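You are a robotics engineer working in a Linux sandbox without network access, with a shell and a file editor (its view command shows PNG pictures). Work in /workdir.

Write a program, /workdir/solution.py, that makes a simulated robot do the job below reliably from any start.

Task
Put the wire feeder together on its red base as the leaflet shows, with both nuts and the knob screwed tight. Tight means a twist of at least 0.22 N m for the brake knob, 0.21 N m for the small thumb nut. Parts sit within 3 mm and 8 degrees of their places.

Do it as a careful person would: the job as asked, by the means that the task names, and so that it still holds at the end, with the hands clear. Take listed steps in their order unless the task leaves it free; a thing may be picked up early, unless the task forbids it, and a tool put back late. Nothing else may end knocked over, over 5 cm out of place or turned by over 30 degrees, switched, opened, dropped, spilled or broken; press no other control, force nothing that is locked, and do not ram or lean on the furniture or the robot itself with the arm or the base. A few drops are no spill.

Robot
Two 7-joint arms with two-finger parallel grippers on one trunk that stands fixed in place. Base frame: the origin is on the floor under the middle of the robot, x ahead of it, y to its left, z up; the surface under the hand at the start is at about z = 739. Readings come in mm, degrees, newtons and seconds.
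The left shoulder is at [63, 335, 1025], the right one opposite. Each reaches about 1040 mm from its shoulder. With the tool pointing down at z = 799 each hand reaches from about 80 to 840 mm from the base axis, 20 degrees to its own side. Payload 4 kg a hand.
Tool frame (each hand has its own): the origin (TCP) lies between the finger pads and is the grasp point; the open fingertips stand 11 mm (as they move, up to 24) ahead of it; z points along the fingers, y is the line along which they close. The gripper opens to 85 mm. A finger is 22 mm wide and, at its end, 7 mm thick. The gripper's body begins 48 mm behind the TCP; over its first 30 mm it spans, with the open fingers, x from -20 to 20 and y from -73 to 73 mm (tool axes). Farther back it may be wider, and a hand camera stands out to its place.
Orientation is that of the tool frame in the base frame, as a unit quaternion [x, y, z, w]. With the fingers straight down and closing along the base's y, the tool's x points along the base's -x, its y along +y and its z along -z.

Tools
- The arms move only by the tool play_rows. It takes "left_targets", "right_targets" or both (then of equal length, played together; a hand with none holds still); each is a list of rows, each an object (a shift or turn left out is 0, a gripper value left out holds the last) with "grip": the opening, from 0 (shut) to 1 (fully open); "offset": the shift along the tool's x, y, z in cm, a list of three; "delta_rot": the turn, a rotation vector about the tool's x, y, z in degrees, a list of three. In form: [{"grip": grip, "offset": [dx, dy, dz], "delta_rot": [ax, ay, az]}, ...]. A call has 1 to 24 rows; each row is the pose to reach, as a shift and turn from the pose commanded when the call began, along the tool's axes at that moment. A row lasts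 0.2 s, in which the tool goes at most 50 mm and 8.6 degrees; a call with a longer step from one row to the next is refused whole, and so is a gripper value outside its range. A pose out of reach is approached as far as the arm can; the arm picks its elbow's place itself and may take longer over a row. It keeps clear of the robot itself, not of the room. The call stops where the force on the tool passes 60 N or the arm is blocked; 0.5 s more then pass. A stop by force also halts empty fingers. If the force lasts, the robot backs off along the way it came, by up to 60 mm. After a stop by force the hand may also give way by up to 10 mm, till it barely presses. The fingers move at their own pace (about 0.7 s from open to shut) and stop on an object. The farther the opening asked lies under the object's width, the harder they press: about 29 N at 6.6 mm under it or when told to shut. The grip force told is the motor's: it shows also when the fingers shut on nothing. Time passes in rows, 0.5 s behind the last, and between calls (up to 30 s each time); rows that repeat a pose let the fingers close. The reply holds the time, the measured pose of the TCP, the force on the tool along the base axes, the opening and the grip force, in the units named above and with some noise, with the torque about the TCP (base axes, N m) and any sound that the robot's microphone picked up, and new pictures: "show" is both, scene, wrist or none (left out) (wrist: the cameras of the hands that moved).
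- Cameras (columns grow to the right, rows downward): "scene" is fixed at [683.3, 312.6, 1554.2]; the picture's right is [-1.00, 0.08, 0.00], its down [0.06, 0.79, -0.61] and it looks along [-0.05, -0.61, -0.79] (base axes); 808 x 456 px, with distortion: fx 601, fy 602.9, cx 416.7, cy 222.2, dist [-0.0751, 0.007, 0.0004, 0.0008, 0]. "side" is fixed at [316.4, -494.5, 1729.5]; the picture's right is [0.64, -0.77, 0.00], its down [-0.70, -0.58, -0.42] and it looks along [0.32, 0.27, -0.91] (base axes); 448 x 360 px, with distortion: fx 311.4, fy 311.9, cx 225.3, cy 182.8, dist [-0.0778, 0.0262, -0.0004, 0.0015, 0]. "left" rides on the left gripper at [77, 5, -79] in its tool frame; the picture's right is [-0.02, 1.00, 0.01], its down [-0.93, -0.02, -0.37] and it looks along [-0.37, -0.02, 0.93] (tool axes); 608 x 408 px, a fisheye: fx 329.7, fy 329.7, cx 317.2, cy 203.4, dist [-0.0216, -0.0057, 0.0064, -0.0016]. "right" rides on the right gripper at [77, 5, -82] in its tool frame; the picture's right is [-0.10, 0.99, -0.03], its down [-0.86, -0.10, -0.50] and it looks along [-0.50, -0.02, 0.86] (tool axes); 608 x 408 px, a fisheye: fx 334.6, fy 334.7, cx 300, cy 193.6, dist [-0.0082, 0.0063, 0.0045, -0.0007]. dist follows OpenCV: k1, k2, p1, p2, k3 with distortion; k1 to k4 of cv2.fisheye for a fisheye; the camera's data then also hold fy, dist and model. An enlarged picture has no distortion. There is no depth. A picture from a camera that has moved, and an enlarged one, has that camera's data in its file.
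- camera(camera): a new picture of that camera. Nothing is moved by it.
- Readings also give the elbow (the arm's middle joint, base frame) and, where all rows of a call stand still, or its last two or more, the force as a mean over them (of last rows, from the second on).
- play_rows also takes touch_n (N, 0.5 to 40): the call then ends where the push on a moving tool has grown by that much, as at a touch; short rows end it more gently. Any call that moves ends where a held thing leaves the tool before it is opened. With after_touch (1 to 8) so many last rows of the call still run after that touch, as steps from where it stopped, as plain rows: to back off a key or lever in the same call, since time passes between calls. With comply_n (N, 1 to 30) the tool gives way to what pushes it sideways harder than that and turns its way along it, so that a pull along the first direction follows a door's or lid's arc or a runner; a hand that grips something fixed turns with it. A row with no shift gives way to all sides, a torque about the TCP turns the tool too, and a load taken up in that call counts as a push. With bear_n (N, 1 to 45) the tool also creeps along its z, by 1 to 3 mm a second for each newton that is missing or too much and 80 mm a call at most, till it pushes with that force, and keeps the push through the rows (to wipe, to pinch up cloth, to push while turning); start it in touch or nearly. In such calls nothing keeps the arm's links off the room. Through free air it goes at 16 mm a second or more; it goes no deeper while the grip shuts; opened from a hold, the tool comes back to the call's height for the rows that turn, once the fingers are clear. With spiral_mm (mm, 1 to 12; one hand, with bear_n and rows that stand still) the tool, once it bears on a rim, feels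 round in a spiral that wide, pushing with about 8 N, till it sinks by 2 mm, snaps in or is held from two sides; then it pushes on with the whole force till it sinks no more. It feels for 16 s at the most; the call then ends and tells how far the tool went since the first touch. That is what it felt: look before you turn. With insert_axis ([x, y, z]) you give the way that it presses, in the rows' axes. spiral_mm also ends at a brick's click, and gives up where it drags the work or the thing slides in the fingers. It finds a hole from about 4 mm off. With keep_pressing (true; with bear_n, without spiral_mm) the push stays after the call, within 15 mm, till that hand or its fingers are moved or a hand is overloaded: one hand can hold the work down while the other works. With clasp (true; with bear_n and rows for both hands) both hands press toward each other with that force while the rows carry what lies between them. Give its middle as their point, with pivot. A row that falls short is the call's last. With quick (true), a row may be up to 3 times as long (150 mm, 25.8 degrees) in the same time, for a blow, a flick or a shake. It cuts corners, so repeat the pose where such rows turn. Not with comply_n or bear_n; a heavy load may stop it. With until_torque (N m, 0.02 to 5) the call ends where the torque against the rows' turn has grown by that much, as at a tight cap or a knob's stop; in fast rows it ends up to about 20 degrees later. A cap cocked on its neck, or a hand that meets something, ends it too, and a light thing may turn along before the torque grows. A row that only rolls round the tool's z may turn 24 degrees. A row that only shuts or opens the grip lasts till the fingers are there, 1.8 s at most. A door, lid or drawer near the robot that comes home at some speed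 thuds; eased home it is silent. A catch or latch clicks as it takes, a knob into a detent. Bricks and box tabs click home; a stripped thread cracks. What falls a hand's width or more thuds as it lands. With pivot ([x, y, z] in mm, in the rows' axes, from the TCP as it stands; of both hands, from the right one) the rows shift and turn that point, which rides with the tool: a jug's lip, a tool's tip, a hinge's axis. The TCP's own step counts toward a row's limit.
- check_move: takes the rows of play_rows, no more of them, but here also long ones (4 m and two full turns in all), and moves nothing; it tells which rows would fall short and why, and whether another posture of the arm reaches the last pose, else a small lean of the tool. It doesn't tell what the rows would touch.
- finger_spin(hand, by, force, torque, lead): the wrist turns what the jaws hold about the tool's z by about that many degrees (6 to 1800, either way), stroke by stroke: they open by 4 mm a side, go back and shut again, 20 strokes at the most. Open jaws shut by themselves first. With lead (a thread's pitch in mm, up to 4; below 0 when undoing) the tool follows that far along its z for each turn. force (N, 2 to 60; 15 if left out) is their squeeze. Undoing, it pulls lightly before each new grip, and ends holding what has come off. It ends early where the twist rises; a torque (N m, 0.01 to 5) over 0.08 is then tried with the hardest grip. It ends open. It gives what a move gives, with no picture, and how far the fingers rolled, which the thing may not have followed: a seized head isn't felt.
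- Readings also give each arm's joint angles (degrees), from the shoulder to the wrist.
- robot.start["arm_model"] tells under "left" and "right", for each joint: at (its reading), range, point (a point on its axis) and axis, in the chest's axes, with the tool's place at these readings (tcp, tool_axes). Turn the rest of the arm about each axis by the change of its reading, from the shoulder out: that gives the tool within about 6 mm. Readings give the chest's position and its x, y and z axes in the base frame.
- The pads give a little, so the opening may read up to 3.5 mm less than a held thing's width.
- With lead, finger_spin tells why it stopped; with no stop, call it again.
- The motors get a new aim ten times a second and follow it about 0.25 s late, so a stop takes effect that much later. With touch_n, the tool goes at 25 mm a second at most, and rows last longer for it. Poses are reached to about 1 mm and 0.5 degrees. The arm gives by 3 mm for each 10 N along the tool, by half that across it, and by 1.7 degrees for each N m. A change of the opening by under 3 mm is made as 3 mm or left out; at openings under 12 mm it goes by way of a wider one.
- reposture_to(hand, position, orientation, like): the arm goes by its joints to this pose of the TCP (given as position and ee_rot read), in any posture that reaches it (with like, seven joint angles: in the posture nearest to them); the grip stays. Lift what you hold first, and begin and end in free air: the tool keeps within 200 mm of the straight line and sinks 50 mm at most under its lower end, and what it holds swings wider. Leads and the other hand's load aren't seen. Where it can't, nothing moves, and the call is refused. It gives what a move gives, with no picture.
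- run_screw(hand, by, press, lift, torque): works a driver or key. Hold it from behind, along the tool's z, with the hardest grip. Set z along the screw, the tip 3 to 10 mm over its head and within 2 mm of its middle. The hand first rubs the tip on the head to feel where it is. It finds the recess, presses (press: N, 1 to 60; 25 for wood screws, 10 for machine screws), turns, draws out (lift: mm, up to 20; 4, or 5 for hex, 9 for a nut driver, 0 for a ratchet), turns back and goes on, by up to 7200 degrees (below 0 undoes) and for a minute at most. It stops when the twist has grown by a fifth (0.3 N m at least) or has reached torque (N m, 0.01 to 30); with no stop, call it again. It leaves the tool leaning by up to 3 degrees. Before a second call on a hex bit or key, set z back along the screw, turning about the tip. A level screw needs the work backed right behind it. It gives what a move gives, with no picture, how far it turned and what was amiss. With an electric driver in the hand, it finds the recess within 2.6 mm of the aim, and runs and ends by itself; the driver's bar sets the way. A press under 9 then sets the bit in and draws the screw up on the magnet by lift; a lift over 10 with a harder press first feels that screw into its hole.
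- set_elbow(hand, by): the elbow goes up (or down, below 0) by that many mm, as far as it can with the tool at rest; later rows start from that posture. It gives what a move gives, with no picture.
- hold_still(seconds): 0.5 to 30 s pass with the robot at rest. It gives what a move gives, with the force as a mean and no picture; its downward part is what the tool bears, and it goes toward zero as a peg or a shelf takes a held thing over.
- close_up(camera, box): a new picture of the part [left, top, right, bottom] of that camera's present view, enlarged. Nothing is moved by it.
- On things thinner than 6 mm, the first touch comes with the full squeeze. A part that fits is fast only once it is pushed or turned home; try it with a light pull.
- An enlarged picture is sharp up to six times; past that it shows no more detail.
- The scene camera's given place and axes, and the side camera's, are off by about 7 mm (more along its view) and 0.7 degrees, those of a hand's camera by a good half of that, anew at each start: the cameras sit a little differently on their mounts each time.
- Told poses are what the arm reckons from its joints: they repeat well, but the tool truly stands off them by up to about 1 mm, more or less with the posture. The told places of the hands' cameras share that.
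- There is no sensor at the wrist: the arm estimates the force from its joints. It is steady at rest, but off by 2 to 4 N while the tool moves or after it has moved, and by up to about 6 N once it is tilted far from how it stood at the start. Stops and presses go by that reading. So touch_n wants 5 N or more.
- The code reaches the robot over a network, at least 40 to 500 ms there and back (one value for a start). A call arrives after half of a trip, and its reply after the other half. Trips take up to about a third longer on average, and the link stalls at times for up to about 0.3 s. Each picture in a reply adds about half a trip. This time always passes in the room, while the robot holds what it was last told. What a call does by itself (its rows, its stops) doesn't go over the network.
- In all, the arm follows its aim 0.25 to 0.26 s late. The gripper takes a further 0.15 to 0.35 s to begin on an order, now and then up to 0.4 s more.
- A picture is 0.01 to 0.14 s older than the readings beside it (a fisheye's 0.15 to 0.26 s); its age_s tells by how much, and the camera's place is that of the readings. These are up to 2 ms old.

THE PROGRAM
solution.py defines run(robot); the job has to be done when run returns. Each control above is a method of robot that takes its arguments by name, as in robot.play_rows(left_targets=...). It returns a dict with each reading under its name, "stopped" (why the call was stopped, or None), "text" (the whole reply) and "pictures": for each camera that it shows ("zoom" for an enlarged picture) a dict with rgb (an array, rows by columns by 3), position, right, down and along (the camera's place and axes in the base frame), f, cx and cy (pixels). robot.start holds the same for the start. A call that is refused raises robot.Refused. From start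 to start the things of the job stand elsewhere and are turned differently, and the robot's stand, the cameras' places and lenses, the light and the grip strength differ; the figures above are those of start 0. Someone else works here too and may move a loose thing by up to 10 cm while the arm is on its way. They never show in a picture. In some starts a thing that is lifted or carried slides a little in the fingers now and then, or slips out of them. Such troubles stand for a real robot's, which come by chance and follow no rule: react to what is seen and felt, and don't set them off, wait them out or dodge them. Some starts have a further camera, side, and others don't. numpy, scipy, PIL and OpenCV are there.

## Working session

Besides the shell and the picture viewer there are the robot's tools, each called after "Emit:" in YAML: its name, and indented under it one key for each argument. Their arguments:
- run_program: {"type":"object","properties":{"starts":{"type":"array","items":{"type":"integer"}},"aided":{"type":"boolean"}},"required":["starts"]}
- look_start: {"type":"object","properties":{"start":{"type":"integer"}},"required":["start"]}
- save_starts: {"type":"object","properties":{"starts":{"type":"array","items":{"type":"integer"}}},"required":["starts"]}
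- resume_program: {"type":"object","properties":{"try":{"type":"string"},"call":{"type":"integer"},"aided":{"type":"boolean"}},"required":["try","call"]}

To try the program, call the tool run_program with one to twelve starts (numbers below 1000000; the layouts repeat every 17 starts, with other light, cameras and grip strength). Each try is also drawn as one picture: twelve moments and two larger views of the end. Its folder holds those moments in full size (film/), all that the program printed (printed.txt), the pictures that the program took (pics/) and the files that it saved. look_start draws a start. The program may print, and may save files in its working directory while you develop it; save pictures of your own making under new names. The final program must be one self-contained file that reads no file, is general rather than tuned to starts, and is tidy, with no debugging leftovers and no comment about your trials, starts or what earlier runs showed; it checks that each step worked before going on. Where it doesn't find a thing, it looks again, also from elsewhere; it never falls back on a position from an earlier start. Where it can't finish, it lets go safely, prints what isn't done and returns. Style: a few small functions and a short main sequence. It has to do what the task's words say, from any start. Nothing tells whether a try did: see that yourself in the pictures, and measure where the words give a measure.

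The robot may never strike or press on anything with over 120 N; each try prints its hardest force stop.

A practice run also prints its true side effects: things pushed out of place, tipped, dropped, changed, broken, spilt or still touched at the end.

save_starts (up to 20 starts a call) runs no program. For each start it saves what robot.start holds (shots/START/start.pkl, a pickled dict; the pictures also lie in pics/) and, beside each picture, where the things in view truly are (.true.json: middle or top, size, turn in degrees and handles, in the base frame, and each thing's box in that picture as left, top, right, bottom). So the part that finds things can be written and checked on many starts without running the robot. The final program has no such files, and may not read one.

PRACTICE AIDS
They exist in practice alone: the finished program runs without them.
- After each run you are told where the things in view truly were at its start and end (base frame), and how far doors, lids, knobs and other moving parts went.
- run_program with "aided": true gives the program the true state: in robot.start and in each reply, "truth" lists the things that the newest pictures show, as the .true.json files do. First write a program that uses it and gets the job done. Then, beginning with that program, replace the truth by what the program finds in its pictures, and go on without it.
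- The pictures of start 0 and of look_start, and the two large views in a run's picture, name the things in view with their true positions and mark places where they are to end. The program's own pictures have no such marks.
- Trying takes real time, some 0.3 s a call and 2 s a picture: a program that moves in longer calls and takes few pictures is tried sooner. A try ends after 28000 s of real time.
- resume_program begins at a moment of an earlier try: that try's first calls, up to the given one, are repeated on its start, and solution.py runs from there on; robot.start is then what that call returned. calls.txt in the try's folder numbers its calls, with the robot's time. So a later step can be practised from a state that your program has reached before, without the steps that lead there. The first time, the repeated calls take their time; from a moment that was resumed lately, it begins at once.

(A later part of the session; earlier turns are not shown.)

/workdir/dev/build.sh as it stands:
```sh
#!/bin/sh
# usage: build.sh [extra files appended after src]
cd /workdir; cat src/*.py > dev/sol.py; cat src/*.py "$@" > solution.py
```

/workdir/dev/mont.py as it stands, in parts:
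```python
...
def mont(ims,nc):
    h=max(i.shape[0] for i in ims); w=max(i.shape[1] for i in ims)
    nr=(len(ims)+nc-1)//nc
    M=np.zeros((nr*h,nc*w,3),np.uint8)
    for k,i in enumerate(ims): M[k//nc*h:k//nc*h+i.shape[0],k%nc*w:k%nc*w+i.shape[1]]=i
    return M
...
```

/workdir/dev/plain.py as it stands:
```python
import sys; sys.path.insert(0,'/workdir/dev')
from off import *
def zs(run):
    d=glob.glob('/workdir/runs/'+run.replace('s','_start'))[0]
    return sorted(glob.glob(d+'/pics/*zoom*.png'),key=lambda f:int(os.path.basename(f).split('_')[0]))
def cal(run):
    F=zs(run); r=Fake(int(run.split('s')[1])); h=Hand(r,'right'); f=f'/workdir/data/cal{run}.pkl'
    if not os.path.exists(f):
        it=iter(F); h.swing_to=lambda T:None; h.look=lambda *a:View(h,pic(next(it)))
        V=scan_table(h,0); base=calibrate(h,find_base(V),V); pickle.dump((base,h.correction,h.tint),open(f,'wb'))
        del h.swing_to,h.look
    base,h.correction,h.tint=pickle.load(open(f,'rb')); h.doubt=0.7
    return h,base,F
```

```bash
cd /workdir && for s in 143 145; do grep -E "ALL ROUND|TAKE AGAIN|SLIP|SETBACK|REFUSED|OTHER|CRASH|hook|^c[0-9]+ z[0-9]+ [A-Z ]+ \(|base d.*False|search" runs/061_start$s/log.txt | cut -d' ' -f3- | sed 's/ALL ROUND/AR/; s/stopped (right hand): //' | cut -c1-80 | tr '\n' ';'; echo; echo; done
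```

```text
BRASS BUSH (-2.7, 11.5);SLIP brass bush 12;SETBACK the brass bush has slipped out of the fingers [0.8 0.41 0.29 0.92 0.9 0.;AR 5 [0.36 -0.35 0.56] [0.9 0.57] True;TAKE AGAIN True;AR 5 [0.11 0.22 0.68] [0.9 0.51] True;BRASS BUSH (17.3, -11.5);SLIP brass bush 0;SETBACK the brass bush has slipped out of the fingers [0.95 0.89 0.68 0.9 0.98 0;AR 5 [0.42 -0.21 0.95] [0.79 0.56] True;TAKE AGAIN True;AR 5 [0.3 -0.22 0.91] [0.83 0.59] True;BRASS BUSH (37.3, 11.5);AR 5 [0.61 -0.37 0.74] [0.9 0.52] True;BRASS BUSH (57.3, -11.5);AR 5 [0.4 -0.15 0.77] [0.91 0.58] True;BRASS BUSH (77.3, 11.5);AR 5 [0.48 -0.05 0.55] [0.9 0.62] True;ROLLER (-2.7, 11.5);SLIP roller -4;SETBACK the roller has slipped out of the fingers [0.69 0.02 0.34 0.78 0.96 0.94;AR 5 [-0.12 -0.28 0.55] [0.98 0.81] True;TAKE AGAIN True;AR 5 [0.05 -0.29 0.32] [0.99 0.75] True;ROLLER (17.3, -11.5);SLIP roller 12;SETBACK the roller has slipped out of the fingers [0.9 0.98 0.98 0.79 0.66 0.46 ;AR 5 [-0.03 -0.2 0.78] [0.96 0.69] True;TAKE AGAIN True;AR 5 [0.1 -0.15 0.58] [0.96 0.77] True;ROLLER (37.3, 11.5);SETBACK the roller is not where it was seen [0. 0.02] [0.];ROLLER (37.3, 11.5);AR 5 [0.33 -0.5 0.33] [0.99 0.77] True;ROLLER (57.3, -11.5);AR 5 [0.35 0.31 0.89] [0.98 0.77] True;ROLLER (77.3, 11.5);AR 5 [0.51 -0.38 0.72] [0.97 0.77] True;WIRE GUIDE (-46.7, 0.0);SLIP wire guide 0;SETBACK the wire guide has slipped out of the fingers [0.82 0.74 0.17 0.95 0.96 ;AR 5 [0.12 -0.65 0.56] [0.85] True;TAKE AGAIN True;AR 5 [0.36 -0.45 0.7] [0.85] True;WIRE GUIDE (121.3, 0.0);SLIP wire guide -1;SETBACK the wire guide has slipped out of the fingers [0.4 0.25 0.6 0.93 0.96] [;AR 5 [-0.46 -0.26 1.11] [0.82] True;TAKE AGAIN True;AR 5 [-0.58 -0.09 1.46] [0.81] True;COVER (37.3, -4);SLIP cover 12;SETBACK the cover has slipped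 out of the fingers [0.93 0.92 0.95] [0.98 0.86 0.8;AR 5 [-0. -0.29 1.17] [0.9 0.9 0.81] True;TAKE AGAIN True;AR 5 [-0.37 -0.36 1.29] [0.92 0.85 0.79] True;THUMB NUT (-14.7, -22.0);SLIP thumb nut 0;SETBACK the thumb nut has slipped out of the fingers [0.76 0.56 0.98] [0.89 0.83;AR 5 [-0.01 -0.32 6.43] [0.94 0.99] False;AR 5 [-0.01 -0.32 2.83] [0.94 0.99] True;TAKE AGAIN True;AR 5 [0.14 0.03 0.55] [0.92 1.] True;THUMB NUT (89.3, -22.0);SETBACK the thumb nut has slipped out of the fingers [0.96 0.73 0.75] [0.98 0.91;AR 5 [0.26 -0.45 3.17] [0.92 1.] False;AR 5 [0.26 -0.45 -0.44] [0.92 1.] True;TAKE AGAIN True;AR 5 [0.06 -0.06 0.91] [0.92 1.] True;CORK RING (-94.65, 0.0);SLIP cork ring 12;SETBACK the cork ring has slipped out of the fingers [0.99 0.19] [0.98 0.97];AR 5 [0.54 -0.58 0.45] [0.8 0.61] True;TAKE AGAIN True;AR 5 [0.48 -0.16 0.26] [0.82 0.52] True;SPOOL (-94.65, 0.0);SLIP spool 0;SETBACK the spool has slipped out of the fingers [0.96 0.17] [0.97 0.99];AR 5 [0.32 -0.42 0.66] [0.98 0.67] True;TAKE AGAIN True;AR 5 [0.24 -0.37 0.9] [0.98 0.66] True;PRESSURE RING (-94.65, 0.0);SLIP pressure ring -12;SETBACK the pressure ring has slipped out of the fingers [0.92] [0.99 0.86];AR 5 [0.33 -0.51 0.52] [0.84 0.55] True;TAKE AGAIN True;AR 5 [0.34 -0.91 0.49] [0.86 0.53] True;BRAKE KNOB (-94.65, 0.0);SETBACK the brake knob has slipped out of the fingers [0.88] [1. 0.99];AR 5 [0.16 -0.4 0.02] [0.95 0.65] True;TAKE AGAIN True;AR 5 [0.28 -0.35 0.18] [0.95 0.67] True;

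BRASS BUSH (-2.7, 11.5);SLIP brass bush 12;SETBACK the brass bush has slipped out of the fingers [0.92 0.08 0.14 0.81 0.98 ;AR 5 [0.07 -0.7 0.18] [0.89 0.66] True;TAKE AGAIN True;AR 5 [0.07 0.23 0.42] [0.88 0.5] True;BRASS BUSH (17.3, -11.5);SLIP brass bush 0;SETBACK the brass bush has slipped out of the fingers [0.99 0.67 0.29 0.86 0.98 ;AR 5 [-0.35 -0.03 0.74] [0.86 0.59] True;TAKE AGAIN True;AR 5 [-0.27 -0.31 0.39] [0.86 0.61] True;BRASS BUSH (37.3, 11.5);AR 5 [0.63 -0.35 0.17] [0.91 0.53] True;BRASS BUSH (57.3, -11.5);AR 5 [0.42 -0.39 0.49] [0.85 0.65] True;BRASS BUSH (77.3, 11.5);AR 5 [0.1 -0.15 0.3] [0.88 0.56] True;ROLLER (-2.7, 11.5);SLIP roller -4;SETBACK the roller has slipped out of the fingers [0.92 0.11 0.11 0.97 0.96 0.98;AR 5 [-0.03 0.08 0.09] [0.99 0.71] True;TAKE AGAIN True;AR 5 [-0.11 -0.12 0.17] [0.97 0.69] True;ROLLER (17.3, -11.5);SETBACK the roller is not where it was seen [0.02 0.02] [0.01 0.02];ROLLER (17.3, -11.5);SLIP roller 12;SETBACK the roller has slipped out of the fingers [0.99 0.99 0.98 0.87 0.98 0.98;AR 5 [-0.03 -0.02 0.38] [0.97 0.67] True;TAKE AGAIN True;AR 5 [-0.04 0.01 0.06] [0.98 0.66] True;ROLLER (37.3, 11.5);AR 5 [0.17 0.59 0.18] [0.96 0.66] True;ROLLER (57.3, -11.5);AR 5 [-0.6 0.3 0.13] [0.95 0.69] True;ROLLER (77.3, 11.5);SETBACK the arm was stopped: the held thing left the tool; the commanded pose is;ROLLER (77.3, 11.5);AR 5 [0.11 -0.04 -0.18] [0.97 0.68] True;WIRE GUIDE (-46.7, 0.0);SLIP wire guide 0;SETBACK the wire guide has slipped out of the fingers [0.89 0.18 0.26 0.94 0.98 ;AR 5 [-0.35 -0.07 0.15] [0.78] True;TAKE AGAIN True;AR 5 [-0.12 0.04 0.26] [0.79] True;WIRE GUIDE (121.3, 0.0);SLIP wire guide -1;SETBACK the wire guide has slipped out of the fingers [0.98 0.4 0.97 0.94 0.94] ;AR 5 [0.14 -0.08 0.33] [0.8] True;TAKE AGAIN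 True;AR 5 [-0.26 -0.3 0.2] [0.81] True;COVER (37.3, -4);SLIP cover 12;SETBACK the cover has slipped out of the fingers [0.99 0.97] [0.99 0.82 0.9];AR 5 [0.68 0.43 9.95] [0.5 0.55 0.62] False;TAKE AGAIN False;search [588. -255.] 5 views: 0.9 [609. -190.] up 32.5 lean 18;COVER (37.3, -4);AR 5 [0.1 0.15 0.87] [0.88 0.88 0.85] True;THUMB NUT (-14.7, -22.0);SLIP thumb nut 0;SETBACK the thumb nut has slipped out of the fingers [0.81 0.68 0.82] [0.93 0.66;AR 5 [-0.1 -0.29 5.18] [0.91 0.96] False;AR 5 [-0.1 -0.3 1.7] [0.92 0.95] True;TAKE AGAIN True;AR 5 [-0.13 -0.47 0.18] [0.89 0.95] True;THUMB NUT (89.3, -22.0);SETBACK the arm was stopped: the held thing left the tool; the commanded pose is;THUMB NUT (89.3, -22.0);SETBACK the arm was stopped: the held thing left the tool; the commanded pose is;THUMB NUT (89.3, -22.0);SETBACK the arm was stopped: the held thing left the tool; the commanded pose is;THUMB NUT (89.3, -22.0);SETBACK the thumb nut has slipped out of the fingers [0.99 0.96] [0.89 0.76];AR 5 [-0.15 -0.67 1.89] [0.87 0.9] True;TAKE AGAIN True;AR 5 [-0.22 -0.65 0.16] [0.89 0.9] True;CORK RING (-94.65, 0.0);SLIP cork ring 12;SETBACK the cork ring has slipped out of the fingers [0.99 0.14] [1. 0.99];AR 5 [0.19 -0.57 0.28] [0.84 0.6] True;TAKE AGAIN True;AR 5 [-0.09 -0.08 0.27] [0.84 0.62] True;SPOOL (-94.65, 0.0);SLIP spool 0;SETBACK the spool has slipped out of the fingers [0.98 0.19] [0.96 0.99];AR 5 [0.21 0.09 0.72] [0.97 0.57] True;TAKE AGAIN True;AR 5 [0.3 0.04 0.54] [0.97 0.62] True;PRESSURE RING (-94.65, 0.0);SETBACK the pressure ring is not in the fingers [0.94 0.75] [0.95 0.75];PRESSURE RING (-94.65, 0.0);SLIP pressure ring -12;SETBACK the pressure ring has slipped out of the fingers [0.81] [0.98 0.83];AR 5 [-0.34 -0.95 0.23] [0.9 0.57] True;TAKE AGAIN True;AR 5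 [0.19 -0.46 0.13] [0.88 0.62] True;BRAKE KNOB (-94.65, 0.0);SETBACK the brake knob has slipped out of the fingers [0.69] [0.99 0.99];AR 5 [-0.3 -1.24 0.1] [0.98 0.69] True;TAKE AGAIN True;AR 5 [0.91 1.04 0.14] [0.98 0.68] True;
```

```bash
cd /workdir && dev/build.sh && rm -rf src_v8 && cp -r src src_v8 && md5sum solution.py && wc -l solution.py && grep -n -i -E "debug|_log|pickle|open\(|truth" solution.py; python3 -c "import solution; print('ok')"; ls runs | tail -4
```

```text
c82f58cd44eb1817a232eb455851ed21  solution.py
1591 solution.py
ok
059_start146
059_start150
061_start143
061_start145
```

Emit:
run_program:
  starts: [136,137,138,139,140,147,148,149,151,152]

```text
start 136: the program ran to its end; ended at 1788 s after 994 calls; force stops 0; side effects: none; picture: runs/062_start136/film.png
truly, at the start (base frame, mm): feeder base middle [590.0, -281.0, 776.0], turned -102.0 degrees; cork brake ring middle [347.0, -423.0, 744.0], turned 24.0 degrees; feed spool middle [472.0, -200.0, 754.0], turned 144.0 degrees; wide pressure ring middle [725.0, -140.0, 744.0], turned -93.0 degrees; brass bush middle [898.0, -39.0, 744.0], turned 69.0 degrees; grooved roller middle [709.0, -262.0, 745.0], turned -45.0 degrees; brass bush middle [601.0, -31.0, 744.0], turned 10.0 degrees; grooved roller middle [727.0, -512.0, 745.0], turned 156.0 degrees; brass bush middle [640.0, -75.0, 744.0], turned 81.0 degrees; grooved roller middle [633.0, -592.0, 745.0], turned 120.0 degrees; brass bush middle [473.0, -509.0, 744.0], turned -50.0 degrees; grooved roller middle [602.0, -559.0, 745.0], turned -139.0 degrees; brass bush middle [838.0, -50.0, 744.0], turned -97.0 degrees; grooved roller middle [498.0, -540.0, 745.0], turned 80.0 degrees; wire guide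 middle [725.0, -18.0, 756.0], turned 47.0 degrees; wire guide middle [720.0, -185.0, 756.0], turned -156.0 degrees
truly, at the end (base frame, mm): feeder base middle [588.0, -279.0, 776.0], turned -103.0 degrees; cork brake ring middle [610.0, -186.0, 754.0], turned 58.0 degrees; feed spool middle [610.0, -186.0, 773.0], turned 160.0 degrees; wide pressure ring middle [609.0, -187.0, 793.0], turned -27.0 degrees; brass bush middle [582.0, -358.0, 754.0], turned 54.0 degrees; grooved roller middle [565.0, -333.0, 765.0], turned 23.0 degrees; brass bush middle [573.0, -294.0, 754.0], turned 27.0 degrees; grooved roller middle [583.0, -358.0, 765.0], turned 150.0 degrees; brass bush middle [592.0, -319.0, 754.0], turned 58.0 degrees; grooved roller middle [592.0, -319.0, 765.0], turned 60.0 degrees; brass bush middle [601.0, -279.0, 754.0], turned -21.0 degrees; grooved roller middle [574.0, -294.0, 765.0], turned -114.0 degrees; brass bush middle [565.0, -333.0, 754.0], turned -102.0 degrees; grooved roller middle [601.0, -279.0, 765.0], turned 103.0 degrees; wire guide middle [561.0, -398.0, 766.0], turned 77.0 degrees; wire guide middle [599.0, -234.0, 766.0], turned -103.0 degrees
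The feeder is put together and tight.

start 137: the program ran to its end; ended at 1999 s after 1160 calls; force stops 0; side effects: none; picture: runs/062_start137/film.png
truly, at the start (base frame, mm): feeder base middle [542.0, -265.0, 784.0], turned -1.0 degrees; cork brake ring middle [383.0, -464.0, 754.0], turned 164.0 degrees; feed spool middle [786.0, -72.0, 764.0], turned 67.0 degrees; wide pressure ring middle [555.0, -475.0, 754.0], turned -59.0 degrees; brass bush middle [713.0, -129.0, 755.0], turned 84.0 degrees; grooved roller middle [887.0, -39.0, 756.0], turned -159.0 degrees; brass bush middle [696.0, -47.0, 755.0], turned 140.0 degrees; grooved roller middle [745.0, -508.0, 756.0], turned 101.0 degrees; brass bush middle [743.0, -284.0, 755.0], turned -139.0 degrees; grooved roller middle [650.0, -158.0, 756.0], turned 150.0 degrees; brass bush middle [778.0, -419.0, 755.0], turned -104.0 degrees; grooved roller middle [461.0, -366.0, 756.0], turned 76.0 degrees; brass bush middle [658.0, -481.0, 755.0], turned 135.0 degrees; grooved roller middle [649.0, -385.0, 756.0], turned 63.0 degrees; wire guide middle [750.0, -203.0, 766.0], turned 146.0 degrees; wire guide middle [983.0, -30.0, 766.0], turned -153.0 degrees
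truly, at the end (base frame, mm): feeder base middle [541.0, -263.0, 784.0], turned -1.0 degrees; cork brake ring middle [451.0, -261.0, 764.0], turned -169.0 degrees; feed spool middle [451.0, -261.0, 782.0], turned 60.0 degrees; wide pressure ring middle [451.0, -260.0, 801.0], turned 24.0 degrees; brass bush middle [558.0, -274.0, 764.0], turned 67.0 degrees; grooved roller middle [616.0, -253.0, 775.0], turned -123.0 degrees; brass bush middle [597.0, -274.0, 764.0], turned 116.0 degrees; grooved roller middle [596.0, -274.0, 775.0], turned 99.0 degrees; grooved roller middle [578.0, -252.0, 775.0], turned 148.0 degrees; grooved roller middle [540.0, -252.0, 775.0], turned 22.0 degrees; brass bush middle [540.0, -252.0, 764.0], turned 178.0 degrees; grooved roller middle [558.0, -274.0, 775.0], turned 55.0 degrees; wire guide middle [497.0, -261.0, 776.0], turned 179.0 degrees; wire guide middle [658.0, -265.0, 776.0], turned 179.0 degrees; roller cover middle [578.0, -268.0, 785.0], turned -1.0 degrees; brake knob middle [451.0, -261.0, 812.0], turned 146.0 degrees
Setback: the arm was stopped: stopped (right hand): the held thing left the tool; the commanded pose is now the measured one.
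Setback: the arm was stopped: stopped (right hand): the held thing left the tool; the commanded pose is now the measured one.
The feeder is put together and tight.

start 138: the program ran to its end; ended at 2155 s after 1079 calls; force stops 0; side effects: none; picture: runs/062_start138/film.png
truly, at the start (base frame, mm): feeder base middle [685.0, -219.0, 774.0], turned -102.0 degrees; cork brake ring middle [827.0, 41.0, 742.0], turned -14.0 degrees; feed spool middle [741.0, 2.0, 752.0], turned -108.0 degrees; wide pressure ring middle [554.0, -81.0, 742.0], turned 121.0 degrees; brass bush middle [503.0, -461.0, 742.0], turned 45.0 degrees; grooved roller middle [659.0, -412.0, 743.0], turned -10.0 degrees; brass bush middle [654.0, 94.0, 742.0], turned -53.0 degrees; grooved roller middle [764.0, -310.0, 743.0], turned 21.0 degrees; brass bush middle [763.0, -261.0, 742.0], turned -42.0 degrees; grooved roller middle [537.0, -318.0, 743.0], turned 109.0 degrees; brass bush middle [550.0, -531.0, 742.0], turned -119.0 degrees; grooved roller middle [709.0, -431.0, 743.0], turned -167.0 degrees; brass bush middle [484.0, -277.0, 742.0], turned 120.0 degrees; grooved roller middle [529.0, -244.0, 743.0], turned -103.0 degrees; wire guide middle [607.0, -141.0, 754.0], turned -120.0 degrees; wire guide middle [568.0, -292.0, 754.0], turned -118.0 degrees
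truly, at the end (base frame, mm): feeder base middle [682.0, -218.0, 774.0], turned -103.0 degrees; cork brake ring middle [704.0, -124.0, 752.0], turned -23.0 degrees; feed spool middle [705.0, -124.0, 772.0], turned -98.0 degrees; wide pressure ring middle [704.0, -125.0, 792.0], turned 169.0 degrees; brass bush middle [667.0, -233.0, 752.0], turned 108.0 degrees; grooved roller middle [685.0, -259.0, 764.0], turned 89.0 degrees; brass bush middle [676.0, -298.0, 752.0], turned -86.0 degrees; grooved roller middle [676.0, -298.0, 764.0], turned -22.0 degrees; grooved roller middle [667.0, -233.0, 764.0], turned 155.0 degrees; brass bush middle [685.0, -258.0, 752.0], turned -93.0 degrees; grooved roller middle [658.0, -273.0, 764.0], turned -96.0 degrees; brass bush middle [694.0, -219.0, 752.0], turned 117.0 degrees; grooved roller middle [694.0, -218.0, 764.0], turned -102.0 degrees; wire guide middle [654.0, -339.0, 765.0], turned -103.0 degrees; wire guide middle [693.0, -172.0, 765.0], turned -103.0 degrees; roller cover middle [670.0, -254.0, 775.0], turned -103.0 degrees
Setback: the thumb nut does not go on.
The feeder is put together and tight.

start 139: the program ran to its end; ended at 2093 s after 1191 calls; force stops 0; side effects: none; picture: runs/062_start139/film.png
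truly, at the start (base frame, mm): feeder base middle [571.0, -40.0, 773.0], turned -8.0 degrees; cork brake ring middle [665.0, -149.0, 739.0], turned -126.0 degrees; feed spool middle [740.0, 312.0, 750.0], turned 97.0 degrees; wide pressure ring middle [764.0, -219.0, 739.0], turned -19.0 degrees; brass bush middle [640.0, 203.0, 739.0], turned -69.0 degrees; grooved roller middle [614.0, 290.0, 740.0], turned 180.0 degrees; brass bush middle [841.0, -201.0, 739.0], turned 140.0 degrees; grooved roller middle [599.0, -249.0, 740.0], turned 142.0 degrees; brass bush middle [724.0, -257.0, 739.0], turned 122.0 degrees; grooved roller middle [535.0, -253.0, 740.0], turned 93.0 degrees; brass bush middle [766.0, 155.0, 739.0], turned -134.0 degrees; grooved roller middle [655.0, -296.0, 740.0], turned 163.0 degrees; brass bush middle [578.0, 166.0, 739.0], turned -142.0 degrees; grooved roller middle [772.0, 87.0, 740.0], turned -156.0 degrees; wire guide middle [510.0, 231.0, 752.0], turned 98.0 degrees; wire guide middle [734.0, 227.0, 752.0], turned -154.0 degrees
truly, at the end (base frame, mm): feeder base middle [571.0, -40.0, 773.0], turned -8.0 degrees; cork brake ring middle [470.0, -25.0, 750.0], turned -157.0 degrees; feed spool middle [470.0, -25.0, 771.0], turned 89.0 degrees; wide pressure ring middle [470.0, -25.0, 792.0], turned 69.0 degrees; brass bush middle [613.0, -32.0, 750.0], turned -92.0 degrees; grooved roller middle [656.0, -38.0, 762.0], turned -175.0 degrees; brass bush middle [631.0, -60.0, 750.0], turned 164.0 degrees; grooved roller middle [588.0, -55.0, 762.0], turned 112.0 degrees; brass bush middle [570.0, -27.0, 750.0], turned 152.0 degrees; grooved roller middle [570.0, -27.0, 762.0], turned 167.0 degrees; brass bush middle [656.0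, -38.0, 750.0], turned -117.0 degrees; grooved roller middle [613.0, -33.0, 762.0], turned 170.0 degrees; brass bush middle [588.0, -54.0, 750.0], turned -167.0 degrees; grooved roller middle [631.0, -60.0, 762.0], turned 151.0 degrees; wire guide middle [521.0, -32.0, 763.0], turned 172.0 degrees; wire guide middle [701.0, -57.0, 763.0], turned 172.0 degrees
Setback: the brass bush is not where it was seen.
Setback: the arm was stopped: stopped (right hand): the held thing left the tool; the commanded pose is now the measured one.
The feeder is put together and tight.

start 140: the program ran to its end; ended at 1969 s after 1068 calls; force stops 0; side effects: none; picture: runs/062_start140/film.png
truly, at the start (base frame, mm): feeder base middle [583.0, -213.0, 775.0], turned -86.0 degrees; cork brake ring middle [764.0, -63.0, 743.0], turned -76.0 degrees; feed spool middle [471.0, -150.0, 754.0], turned 105.0 degrees; wide pressure ring middle [550.0, -463.0, 743.0], turned 41.0 degrees; brass bush middle [740.0, -8.0, 744.0], turned -7.0 degrees; grooved roller middle [644.0, -499.0, 745.0], turned -29.0 degrees; brass bush middle [749.0, -624.0, 744.0], turned 50.0 degrees; grooved roller middle [684.0, -195.0, 745.0], turned 170.0 degrees; brass bush middle [630.0, -21.0, 744.0], turned -92.0 degrees; grooved roller middle [593.0, -500.0, 745.0], turned 91.0 degrees; brass bush middle [626.0, -457.0, 744.0], turned -116.0 degrees; grooved roller middle [557.0, 21.0, 745.0], turned -14.0 degrees; brass bush middle [388.0, -380.0, 744.0], turned 170.0 degrees; grooved roller middle [539.0, -409.0, 745.0], turned 167.0 degrees; wire guide middle [779.0, -22.0, 756.0], turned 71.0 degrees; wire guide middle [692.0, -42.0, 756.0], turned -26.0 degrees
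truly, at the end (base frame, mm): feeder base middle [583.0, -213.0, 775.0], turned -86.0 degrees; cork brake ring middle [576.0, -117.0, 753.0], turned -63.0 degrees; feed spool middle [576.0, -117.0, 773.0], turned 129.0 degrees; wide pressure ring middle [576.0, -117.0, 793.0], turned 137.0 degrees; brass bush middle [600.0, -290.0, 754.0], turned -3.0 degrees; grooved roller middle [597.0, -250.0, 765.0], turned -85.0 degrees; brass bush middle [576.0, -271.0, 754.0], turned 124.0 degrees; grooved roller middle [601.0, -290.0, 765.0], turned 136.0 degrees; brass bush middle [597.0, -250.0, 754.0], turned -119.0 degrees; grooved roller middle [573.0, -231.0, 765.0], turned 125.0 degrees; brass bush middle [572.0, -231.0, 754.0], turned -40.0 degrees; grooved roller middle [576.0, -271.0, 765.0], turned 26.0 degrees; brass bush middle [594.0, -209.0, 754.0], turned 161.0 degrees; grooved roller middle [594.0, -209.0, 765.0], turned -132.0 degrees; wire guide middle [592.0, -335.0, 766.0], turned -86.0 degrees; wire guide middle [579.0, -165.0, 766.0], turned -86.0 degrees
Setback: the brass bush is not where it was seen.
The feeder is put together and tight.

start 147: the program ran to its end; ended at 1781 s after 1054 calls; force stops 0; side effects: none; picture: runs/062_start147/film.png
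truly, at the start (base frame, mm): feeder base middle [595.0, -152.0, 769.0], turned -97.0 degrees; cork brake ring middle [731.0, -130.0, 736.0], turned -93.0 degrees; feed spool middle [512.0, 157.0, 747.0], turned 9.0 degrees; wide pressure ring middle [421.0, -22.0, 736.0], turned -124.0 degrees; brass bush middle [500.0, -282.0, 737.0], turned 24.0 degrees; grooved roller middle [774.0, -474.0, 738.0], turned 5.0 degrees; brass bush middle [434.0, -178.0, 737.0], turned 44.0 degrees; grooved roller middle [753.0, -306.0, 738.0], turned 87.0 degrees; brass bush middle [447.0, -327.0, 737.0], turned -178.0 degrees; grooved roller middle [750.0, -82.0, 738.0], turned 69.0 degrees; brass bush middle [803.0, -509.0, 737.0], turned -36.0 degrees; grooved roller middle [829.0, 90.0, 738.0], turned 104.0 degrees; brass bush middle [627.0, -477.0, 737.0], turned -88.0 degrees; grooved roller middle [721.0, -387.0, 738.0], turned -114.0 degrees; wire guide middle [770.0, 82.0, 749.0], turned 29.0 degrees; wire guide middle [449.0, -89.0, 749.0], turned 180.0 degrees
truly, at the end (base frame, mm): feeder base middle [594.0, -152.0, 769.0], turned -97.0 degrees; cork brake ring middle [606.0, -55.0, 747.0], turned -85.0 degrees; feed spool middle [607.0, -55.0, 767.0], turned 2.0 degrees; wide pressure ring middle [607.0, -55.0, 787.0], turned -80.0 degrees; brass bush middle [601.0, -191.0, 747.0], turned 25.0 degrees; grooved roller middle [601.0, -191.0, 759.0], turned 118.0 degrees; brass bush middle [580.0, -168.0, 747.0], turned 74.0 degrees; brass bush middle [607.0, -151.0, 747.0], turned -153.0 degrees; grooved roller middle [575.0, -209.0, 759.0], turned 85.0 degrees; brass bush middle [596.0, -232.0, 747.0], turned -20.0 degrees; grooved roller middle [596.0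, -232.0, 759.0], turned 40.0 degrees; brass bush middle [575.0, -209.0, 747.0], turned -50.0 degrees; grooved roller middle [606.0, -151.0, 759.0], turned -83.0 degrees; wire guide middle [579.0, -276.0, 760.0], turned 83.0 degrees; wire guide middle [600.0, -105.0, 760.0], turned -97.0 degrees; roller cover middle [586.0, -189.0, 770.0], turned -97.0 degrees
The feeder is put together and tight.

start 148: the program ran to its end; ended at 2241 s after 1067 calls; force stops 0; side effects: none; picture: runs/062_start148/film.png
truly, at the start (base frame, mm): feeder base middle [621.0, -288.0, 779.0], turned -107.0 degrees; cork brake ring middle [514.0, -336.0, 749.0], turned -32.0 degrees; feed spool middle [756.0, -158.0, 759.0], turned -20.0 degrees; wide pressure ring middle [527.0, -87.0, 749.0], turned 65.0 degrees; brass bush middle [476.0, -474.0, 749.0], turned 149.0 degrees; grooved roller middle [695.0, -564.0, 750.0], turned -90.0 degrees; brass bush middle [792.0, -631.0, 749.0], turned -127.0 degrees; grooved roller middle [670.0, -660.0, 750.0], turned 156.0 degrees; brass bush middle [716.0, -256.0, 749.0], turned 94.0 degrees; grooved roller middle [473.0, -378.0, 750.0], turned -118.0 degrees; brass bush middle [738.0, -13.0, 749.0], turned -6.0 degrees; grooved roller middle [652.0, -10.0, 750.0], turned 84.0 degrees; brass bush middle [452.0, -321.0, 749.0], turned -121.0 degrees; grooved roller middle [565.0, -622.0, 750.0], turned 96.0 degrees; wire guide middle [847.0, -142.0, 760.0], turned -88.0 degrees; wire guide middle [728.0, -347.0, 760.0], turned 157.0 degrees
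truly, at the end (base frame, mm): feeder base middle [620.0, -287.0, 779.0], turned -107.0 degrees; cork brake ring middle [647.0, -201.0, 758.0], turned -4.0 degrees; feed spool middle [646.0, -201.0, 776.0], turned -5.0 degrees; wide pressure ring middle [646.0, -201.0, 795.0], turned 110.0 degrees; brass bush middle [605.0, -299.0, 759.0], turned -146.0 degrees; grooved roller middle [593.0, -335.0, 769.0], turned -10.0 degrees; grooved roller middle [609.0, -360.0, 769.0], turned 146.0 degrees; brass bush middle [620.0, -324.0, 759.0], turned 68.0 degrees; grooved roller middle [631.0, -288.0, 769.0], turned -121.0 degrees; brass bush middle [594.0, -335.0, 759.0], turned -18.0 degrees; grooved roller middle [620.0, -324.0, 769.0], turned 142.0 degrees; brass bush middle [631.0, -288.0, 759.0], turned -123.0 degrees; grooved roller middle [605.0, -299.0, 769.0], turned 67.0 degrees; wire guide middle [586.0, -397.0, 770.0], turned -107.0 degrees; wire guide middle [633.0, -245.0, 770.0], turned -107.0 degrees; roller cover middle [606.0, -319.0, 779.0], turned -107.0 degrees
Setback: the arm was stopped: stopped (right hand): the held thing left the tool; the commanded pose is now the measured one.
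The feeder is put together and tight.

start 149: the program ran to its end; ended at 1906 s after 1076 calls; force stops 0; side effects: none; picture: runs/062_start149/film.png
truly, at the start (base frame, mm): feeder base middle [649.0, -310.0, 772.0], turned -90.0 degrees; cork brake ring middle [778.0, -357.0, 738.0], turned -106.0 degrees; feed spool middle [960.0, -97.0, 750.0], turned 124.0 degrees; wide pressure ring middle [854.0, -673.0, 738.0], turned 126.0 degrees; brass bush middle [480.0, -493.0, 739.0], turned -15.0 degrees; grooved roller middle [624.0, -563.0, 740.0], turned -124.0 degrees; brass bush middle [763.0, -123.0, 739.0], turned 63.0 degrees; grooved roller middle [623.0, -498.0, 740.0], turned -109.0 degrees; brass bush middle [731.0, -513.0, 739.0], turned -147.0 degrees; grooved roller middle [851.0, -93.0, 740.0], turned -100.0 degrees; brass bush middle [560.0, -506.0, 739.0], turned 2.0 degrees; grooved roller middle [754.0, -305.0, 740.0], turned -18.0 degrees; brass bush middle [625.0, -680.0, 739.0], turned 108.0 degrees; grooved roller middle [556.0, -471.0, 740.0], turned -101.0 degrees; wire guide middle [726.0, -460.0, 752.0], turned -9.0 degrees; wire guide middle [501.0, -158.0, 752.0], turned -44.0 degrees
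truly, at the end (base frame, mm): feeder base middle [649.0, -310.0, 772.0], turned -90.0 degrees; cork brake ring middle [651.0, -209.0, 749.0], turned -103.0 degrees; feed spool middle [650.0, -209.0, 770.0], turned -170.0 degrees; wide pressure ring middle [650.0, -209.0, 791.0], turned -149.0 degrees; brass bush middle [662.0, -307.0, 750.0], turned 5.0 degrees; grooved roller middle [662.0, -350.0, 761.0], turned -176.0 degrees; brass bush middle [661.0, -393.0, 750.0], turned 49.0 degrees; grooved roller middle [637.0, -329.0, 761.0], turned 11.0 degrees; brass bush middle [637.0, -371.0, 750.0], turned -73.0 degrees; grooved roller middle [661.0, -393.0, 761.0], turned -137.0 degrees; brass bush middle [636.0, -328.0, 750.0], turned 31.0 degrees; grooved roller middle [637.0, -371.0, 761.0], turned 93.0 degrees; brass bush middle [662.0, -350.0, 750.0], turned 145.0 degrees; grooved roller middle [662.0, -307.0, 761.0], turned -86.0 degrees; wire guide middle [648.0, -440.0, 762.0], turned -90.0 degrees; wire guide middle [650.0, -260.0, 762.0], turned -90.0 degrees
Setback: the spool is not where it was seen.
The feeder is put together and tight.

start 151: the program ran to its end; ended at 1767 s after 1005 calls; force stops 0; side effects: none; picture: runs/062_start151/film.png
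truly, at the start (base frame, mm): feeder base middle [622.0, -195.0, 783.0], turned -89.0 degrees; cork brake ring middle [869.0, 70.0, 750.0], turned -14.0 degrees; feed spool middle [557.0, 119.0, 761.0], turned -83.0 degrees; wide pressure ring middle [525.0, 28.0, 750.0], turned -109.0 degrees; brass bush middle [771.0, -392.0, 751.0], turned 45.0 degrees; grooved roller middle [477.0, -132.0, 752.0], turned 80.0 degrees; brass bush middle [715.0, -47.0, 751.0], turned -92.0 degrees; grooved roller middle [597.0, -3.0, 752.0], turned -26.0 degrees; brass bush middle [397.0, -416.0, 751.0], turned 85.0 degrees; grooved roller middle [705.0, -156.0, 752.0], turned 114.0 degrees; brass bush middle [681.0, -422.0, 751.0], turned -87.0 degrees; grooved roller middle [461.0, -233.0, 752.0], turned -175.0 degrees; brass bush middle [653.0, -377.0, 751.0], turned 100.0 degrees; grooved roller middle [598.0, -483.0, 752.0], turned 152.0 degrees; wire guide middle [520.0, -116.0, 763.0], turned 168.0 degrees; wire guide middle [659.0, 35.0, 763.0], turned -87.0 degrees
truly, at the end (base frame, mm): feeder base middle [622.0, -194.0, 783.0], turned -89.0 degrees; cork brake ring middle [620.0, -97.0, 761.0], turned 0.0 degrees; feed spool middle [620.0, -97.0, 781.0], turned -82.0 degrees; wide pressure ring middle [619.0, -96.0, 801.0], turned -69.0 degrees; brass bush middle [636.0, -274.0, 761.0], turned -170.0 degrees; grooved roller middle [610.0, -212.0, 773.0], turned 165.0 degrees; brass bush middle [612.0, -254.0, 761.0], turned -86.0 degrees; grooved roller middle [612.0, -254.0, 773.0], turned 21.0 degrees; brass bush middle [634.0, -191.0, 761.0], turned 117.0 degrees; grooved roller middle [636.0, -274.0, 773.0], turned 70.0 degrees; brass bush middle [635.0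, -232.0, 761.0], turned -64.0 degrees; grooved roller middle [634.0, -191.0, 773.0], turned -174.0 degrees; brass bush middle [610.0, -212.0, 761.0], turned 169.0 degrees; grooved roller middle [635.0, -233.0, 773.0], turned 94.0 degrees; wire guide middle [621.0, -146.0, 774.0], turned -89.0 degrees; wire guide middle [625.0, -319.0, 774.0], turned -89.0 degrees
Setback: the fingers did not get hold of the roller.
The feeder is put together and tight.

start 152: the program ran to its end; ended at 1677 s after 992 calls; force stops 0; side effects: none; picture: runs/062_start152/film.png
truly, at the start (base frame, mm): feeder base middle [549.0, -204.0, 783.0], turned -75.0 degrees; cork brake ring middle [612.0, -484.0, 750.0], turned 115.0 degrees; feed spool middle [637.0, -35.0, 761.0], turned -16.0 degrees; wide pressure ring middle [674.0, -201.0, 750.0], turned -37.0 degrees; brass bush middle [744.0, -85.0, 750.0], turned -162.0 degrees; grooved roller middle [697.0, 96.0, 751.0], turned 32.0 degrees; brass bush middle [522.0, 118.0, 750.0], turned -119.0 degrees; grooved roller middle [667.0, -286.0, 751.0], turned 56.0 degrees; brass bush middle [628.0, -428.0, 750.0], turned 64.0 degrees; grooved roller middle [567.0, -446.0, 751.0], turned 150.0 degrees; brass bush middle [478.0, -528.0, 750.0], turned -45.0 degrees; grooved roller middle [744.0, -188.0, 751.0], turned -24.0 degrees; brass bush middle [748.0, -429.0, 750.0], turned -30.0 degrees; grooved roller middle [389.0, -80.0, 751.0], turned 1.0 degrees; wire guide middle [712.0, -280.0, 763.0], turned -142.0 degrees; wire guide middle [723.0, 24.0, 763.0], turned 4.0 degrees
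truly, at the end (base frame, mm): feeder base middle [547.0, -203.0, 783.0], turned -76.0 degrees; cork brake ring middle [523.0, -107.0, 760.0], turned 145.0 degrees; feed spool middle [523.0, -107.0, 781.0], turned 14.0 degrees; wide pressure ring middle [523.0, -108.0, 801.0], turned 44.0 degrees; brass bush middle [579.0, -279.0, 761.0], turned 172.0 degrees; grooved roller middle [579.0, -279.0, 772.0], turned -14.0 degrees; brass bush middle [569.0, -238.0, 761.0], turned -150.0 degrees; grooved roller middle [569.0, -238.0, 772.0], turned -11.0 degrees; brass bush middle [540.0, -224.0, 761.0], turned 25.0 degrees; grooved roller middle [540.0, -224.0, 772.0], turned -106.0 degrees; brass bush middle [559.0, -198.0, 761.0], turned -83.0 degrees; grooved roller middle [551.0, -265.0, 772.0], turned -84.0 degrees; brass bush middle [551.0, -265.0, 761.0], turned 158.0 degrees; grooved roller middle [558.0, -198.0, 772.0], turned -22.0 degrees; wire guide middle [535.0, -156.0, 773.0], turned -76.0 degrees; wire guide middle [579.0, -327.0, 773.0], turned -76.0 degrees
The feeder is put together and tight.
```

```bash
cd /workdir; ls runs/062_start136/film | tr '\n' ' '; tail -3 runs/062_start136/calls.txt; cat > /tmp/t.py <<'E'
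import sys; sys.path.insert(0,'/workdir/dev')
from plain import *
S=[136,137,138,139,140,147,148,149,151,152]; rows=[]
for s in S:
    F=zs(f'062s{s}'); n=[int(os.path.basename(f).split('_')[0]) for f in F]
    after=[i+2 for i in range(len(n)-1) if n[i+1]-n[i]>80]
    print(s,after,len(F))
    ims=[cv2.resize(cv2.imread(F[i]),(300,300),interpolation=cv2.INTER_AREA) for i in after]
    cv2.putText(ims[0],str(s),(4,20),0,0.7,(0,255,255),2); rows+=ims[:3]
cv2.imwrite('view/end062.png',mont(rows,6))
E
python3 /tmp/t.py
```

```text
00_0s.png 01_59s.png 02_111s.png 03_197s.png 04_303s.png 05_425s.png 06_650s.png 07_853s.png 08_1052s.png 09_1301s.png 10_1518s.png 11_1788s.png 992 1782.5 s close_up
993 1784.1 s play_rows
994 1787.8 s reposture_to
136 [92, 97, 118] 119
137 [112, 118, 156] 157
138 [90, 115, 137] 138
139 [112, 133, 155] 156
140 [109, 114, 135] 136
147 [93, 99, 120] 121
148 [107, 113, 136] 137
149 [91, 96, 139] 140
151 [104, 109, 130] 131
152 [93, 98, 118] 119
```

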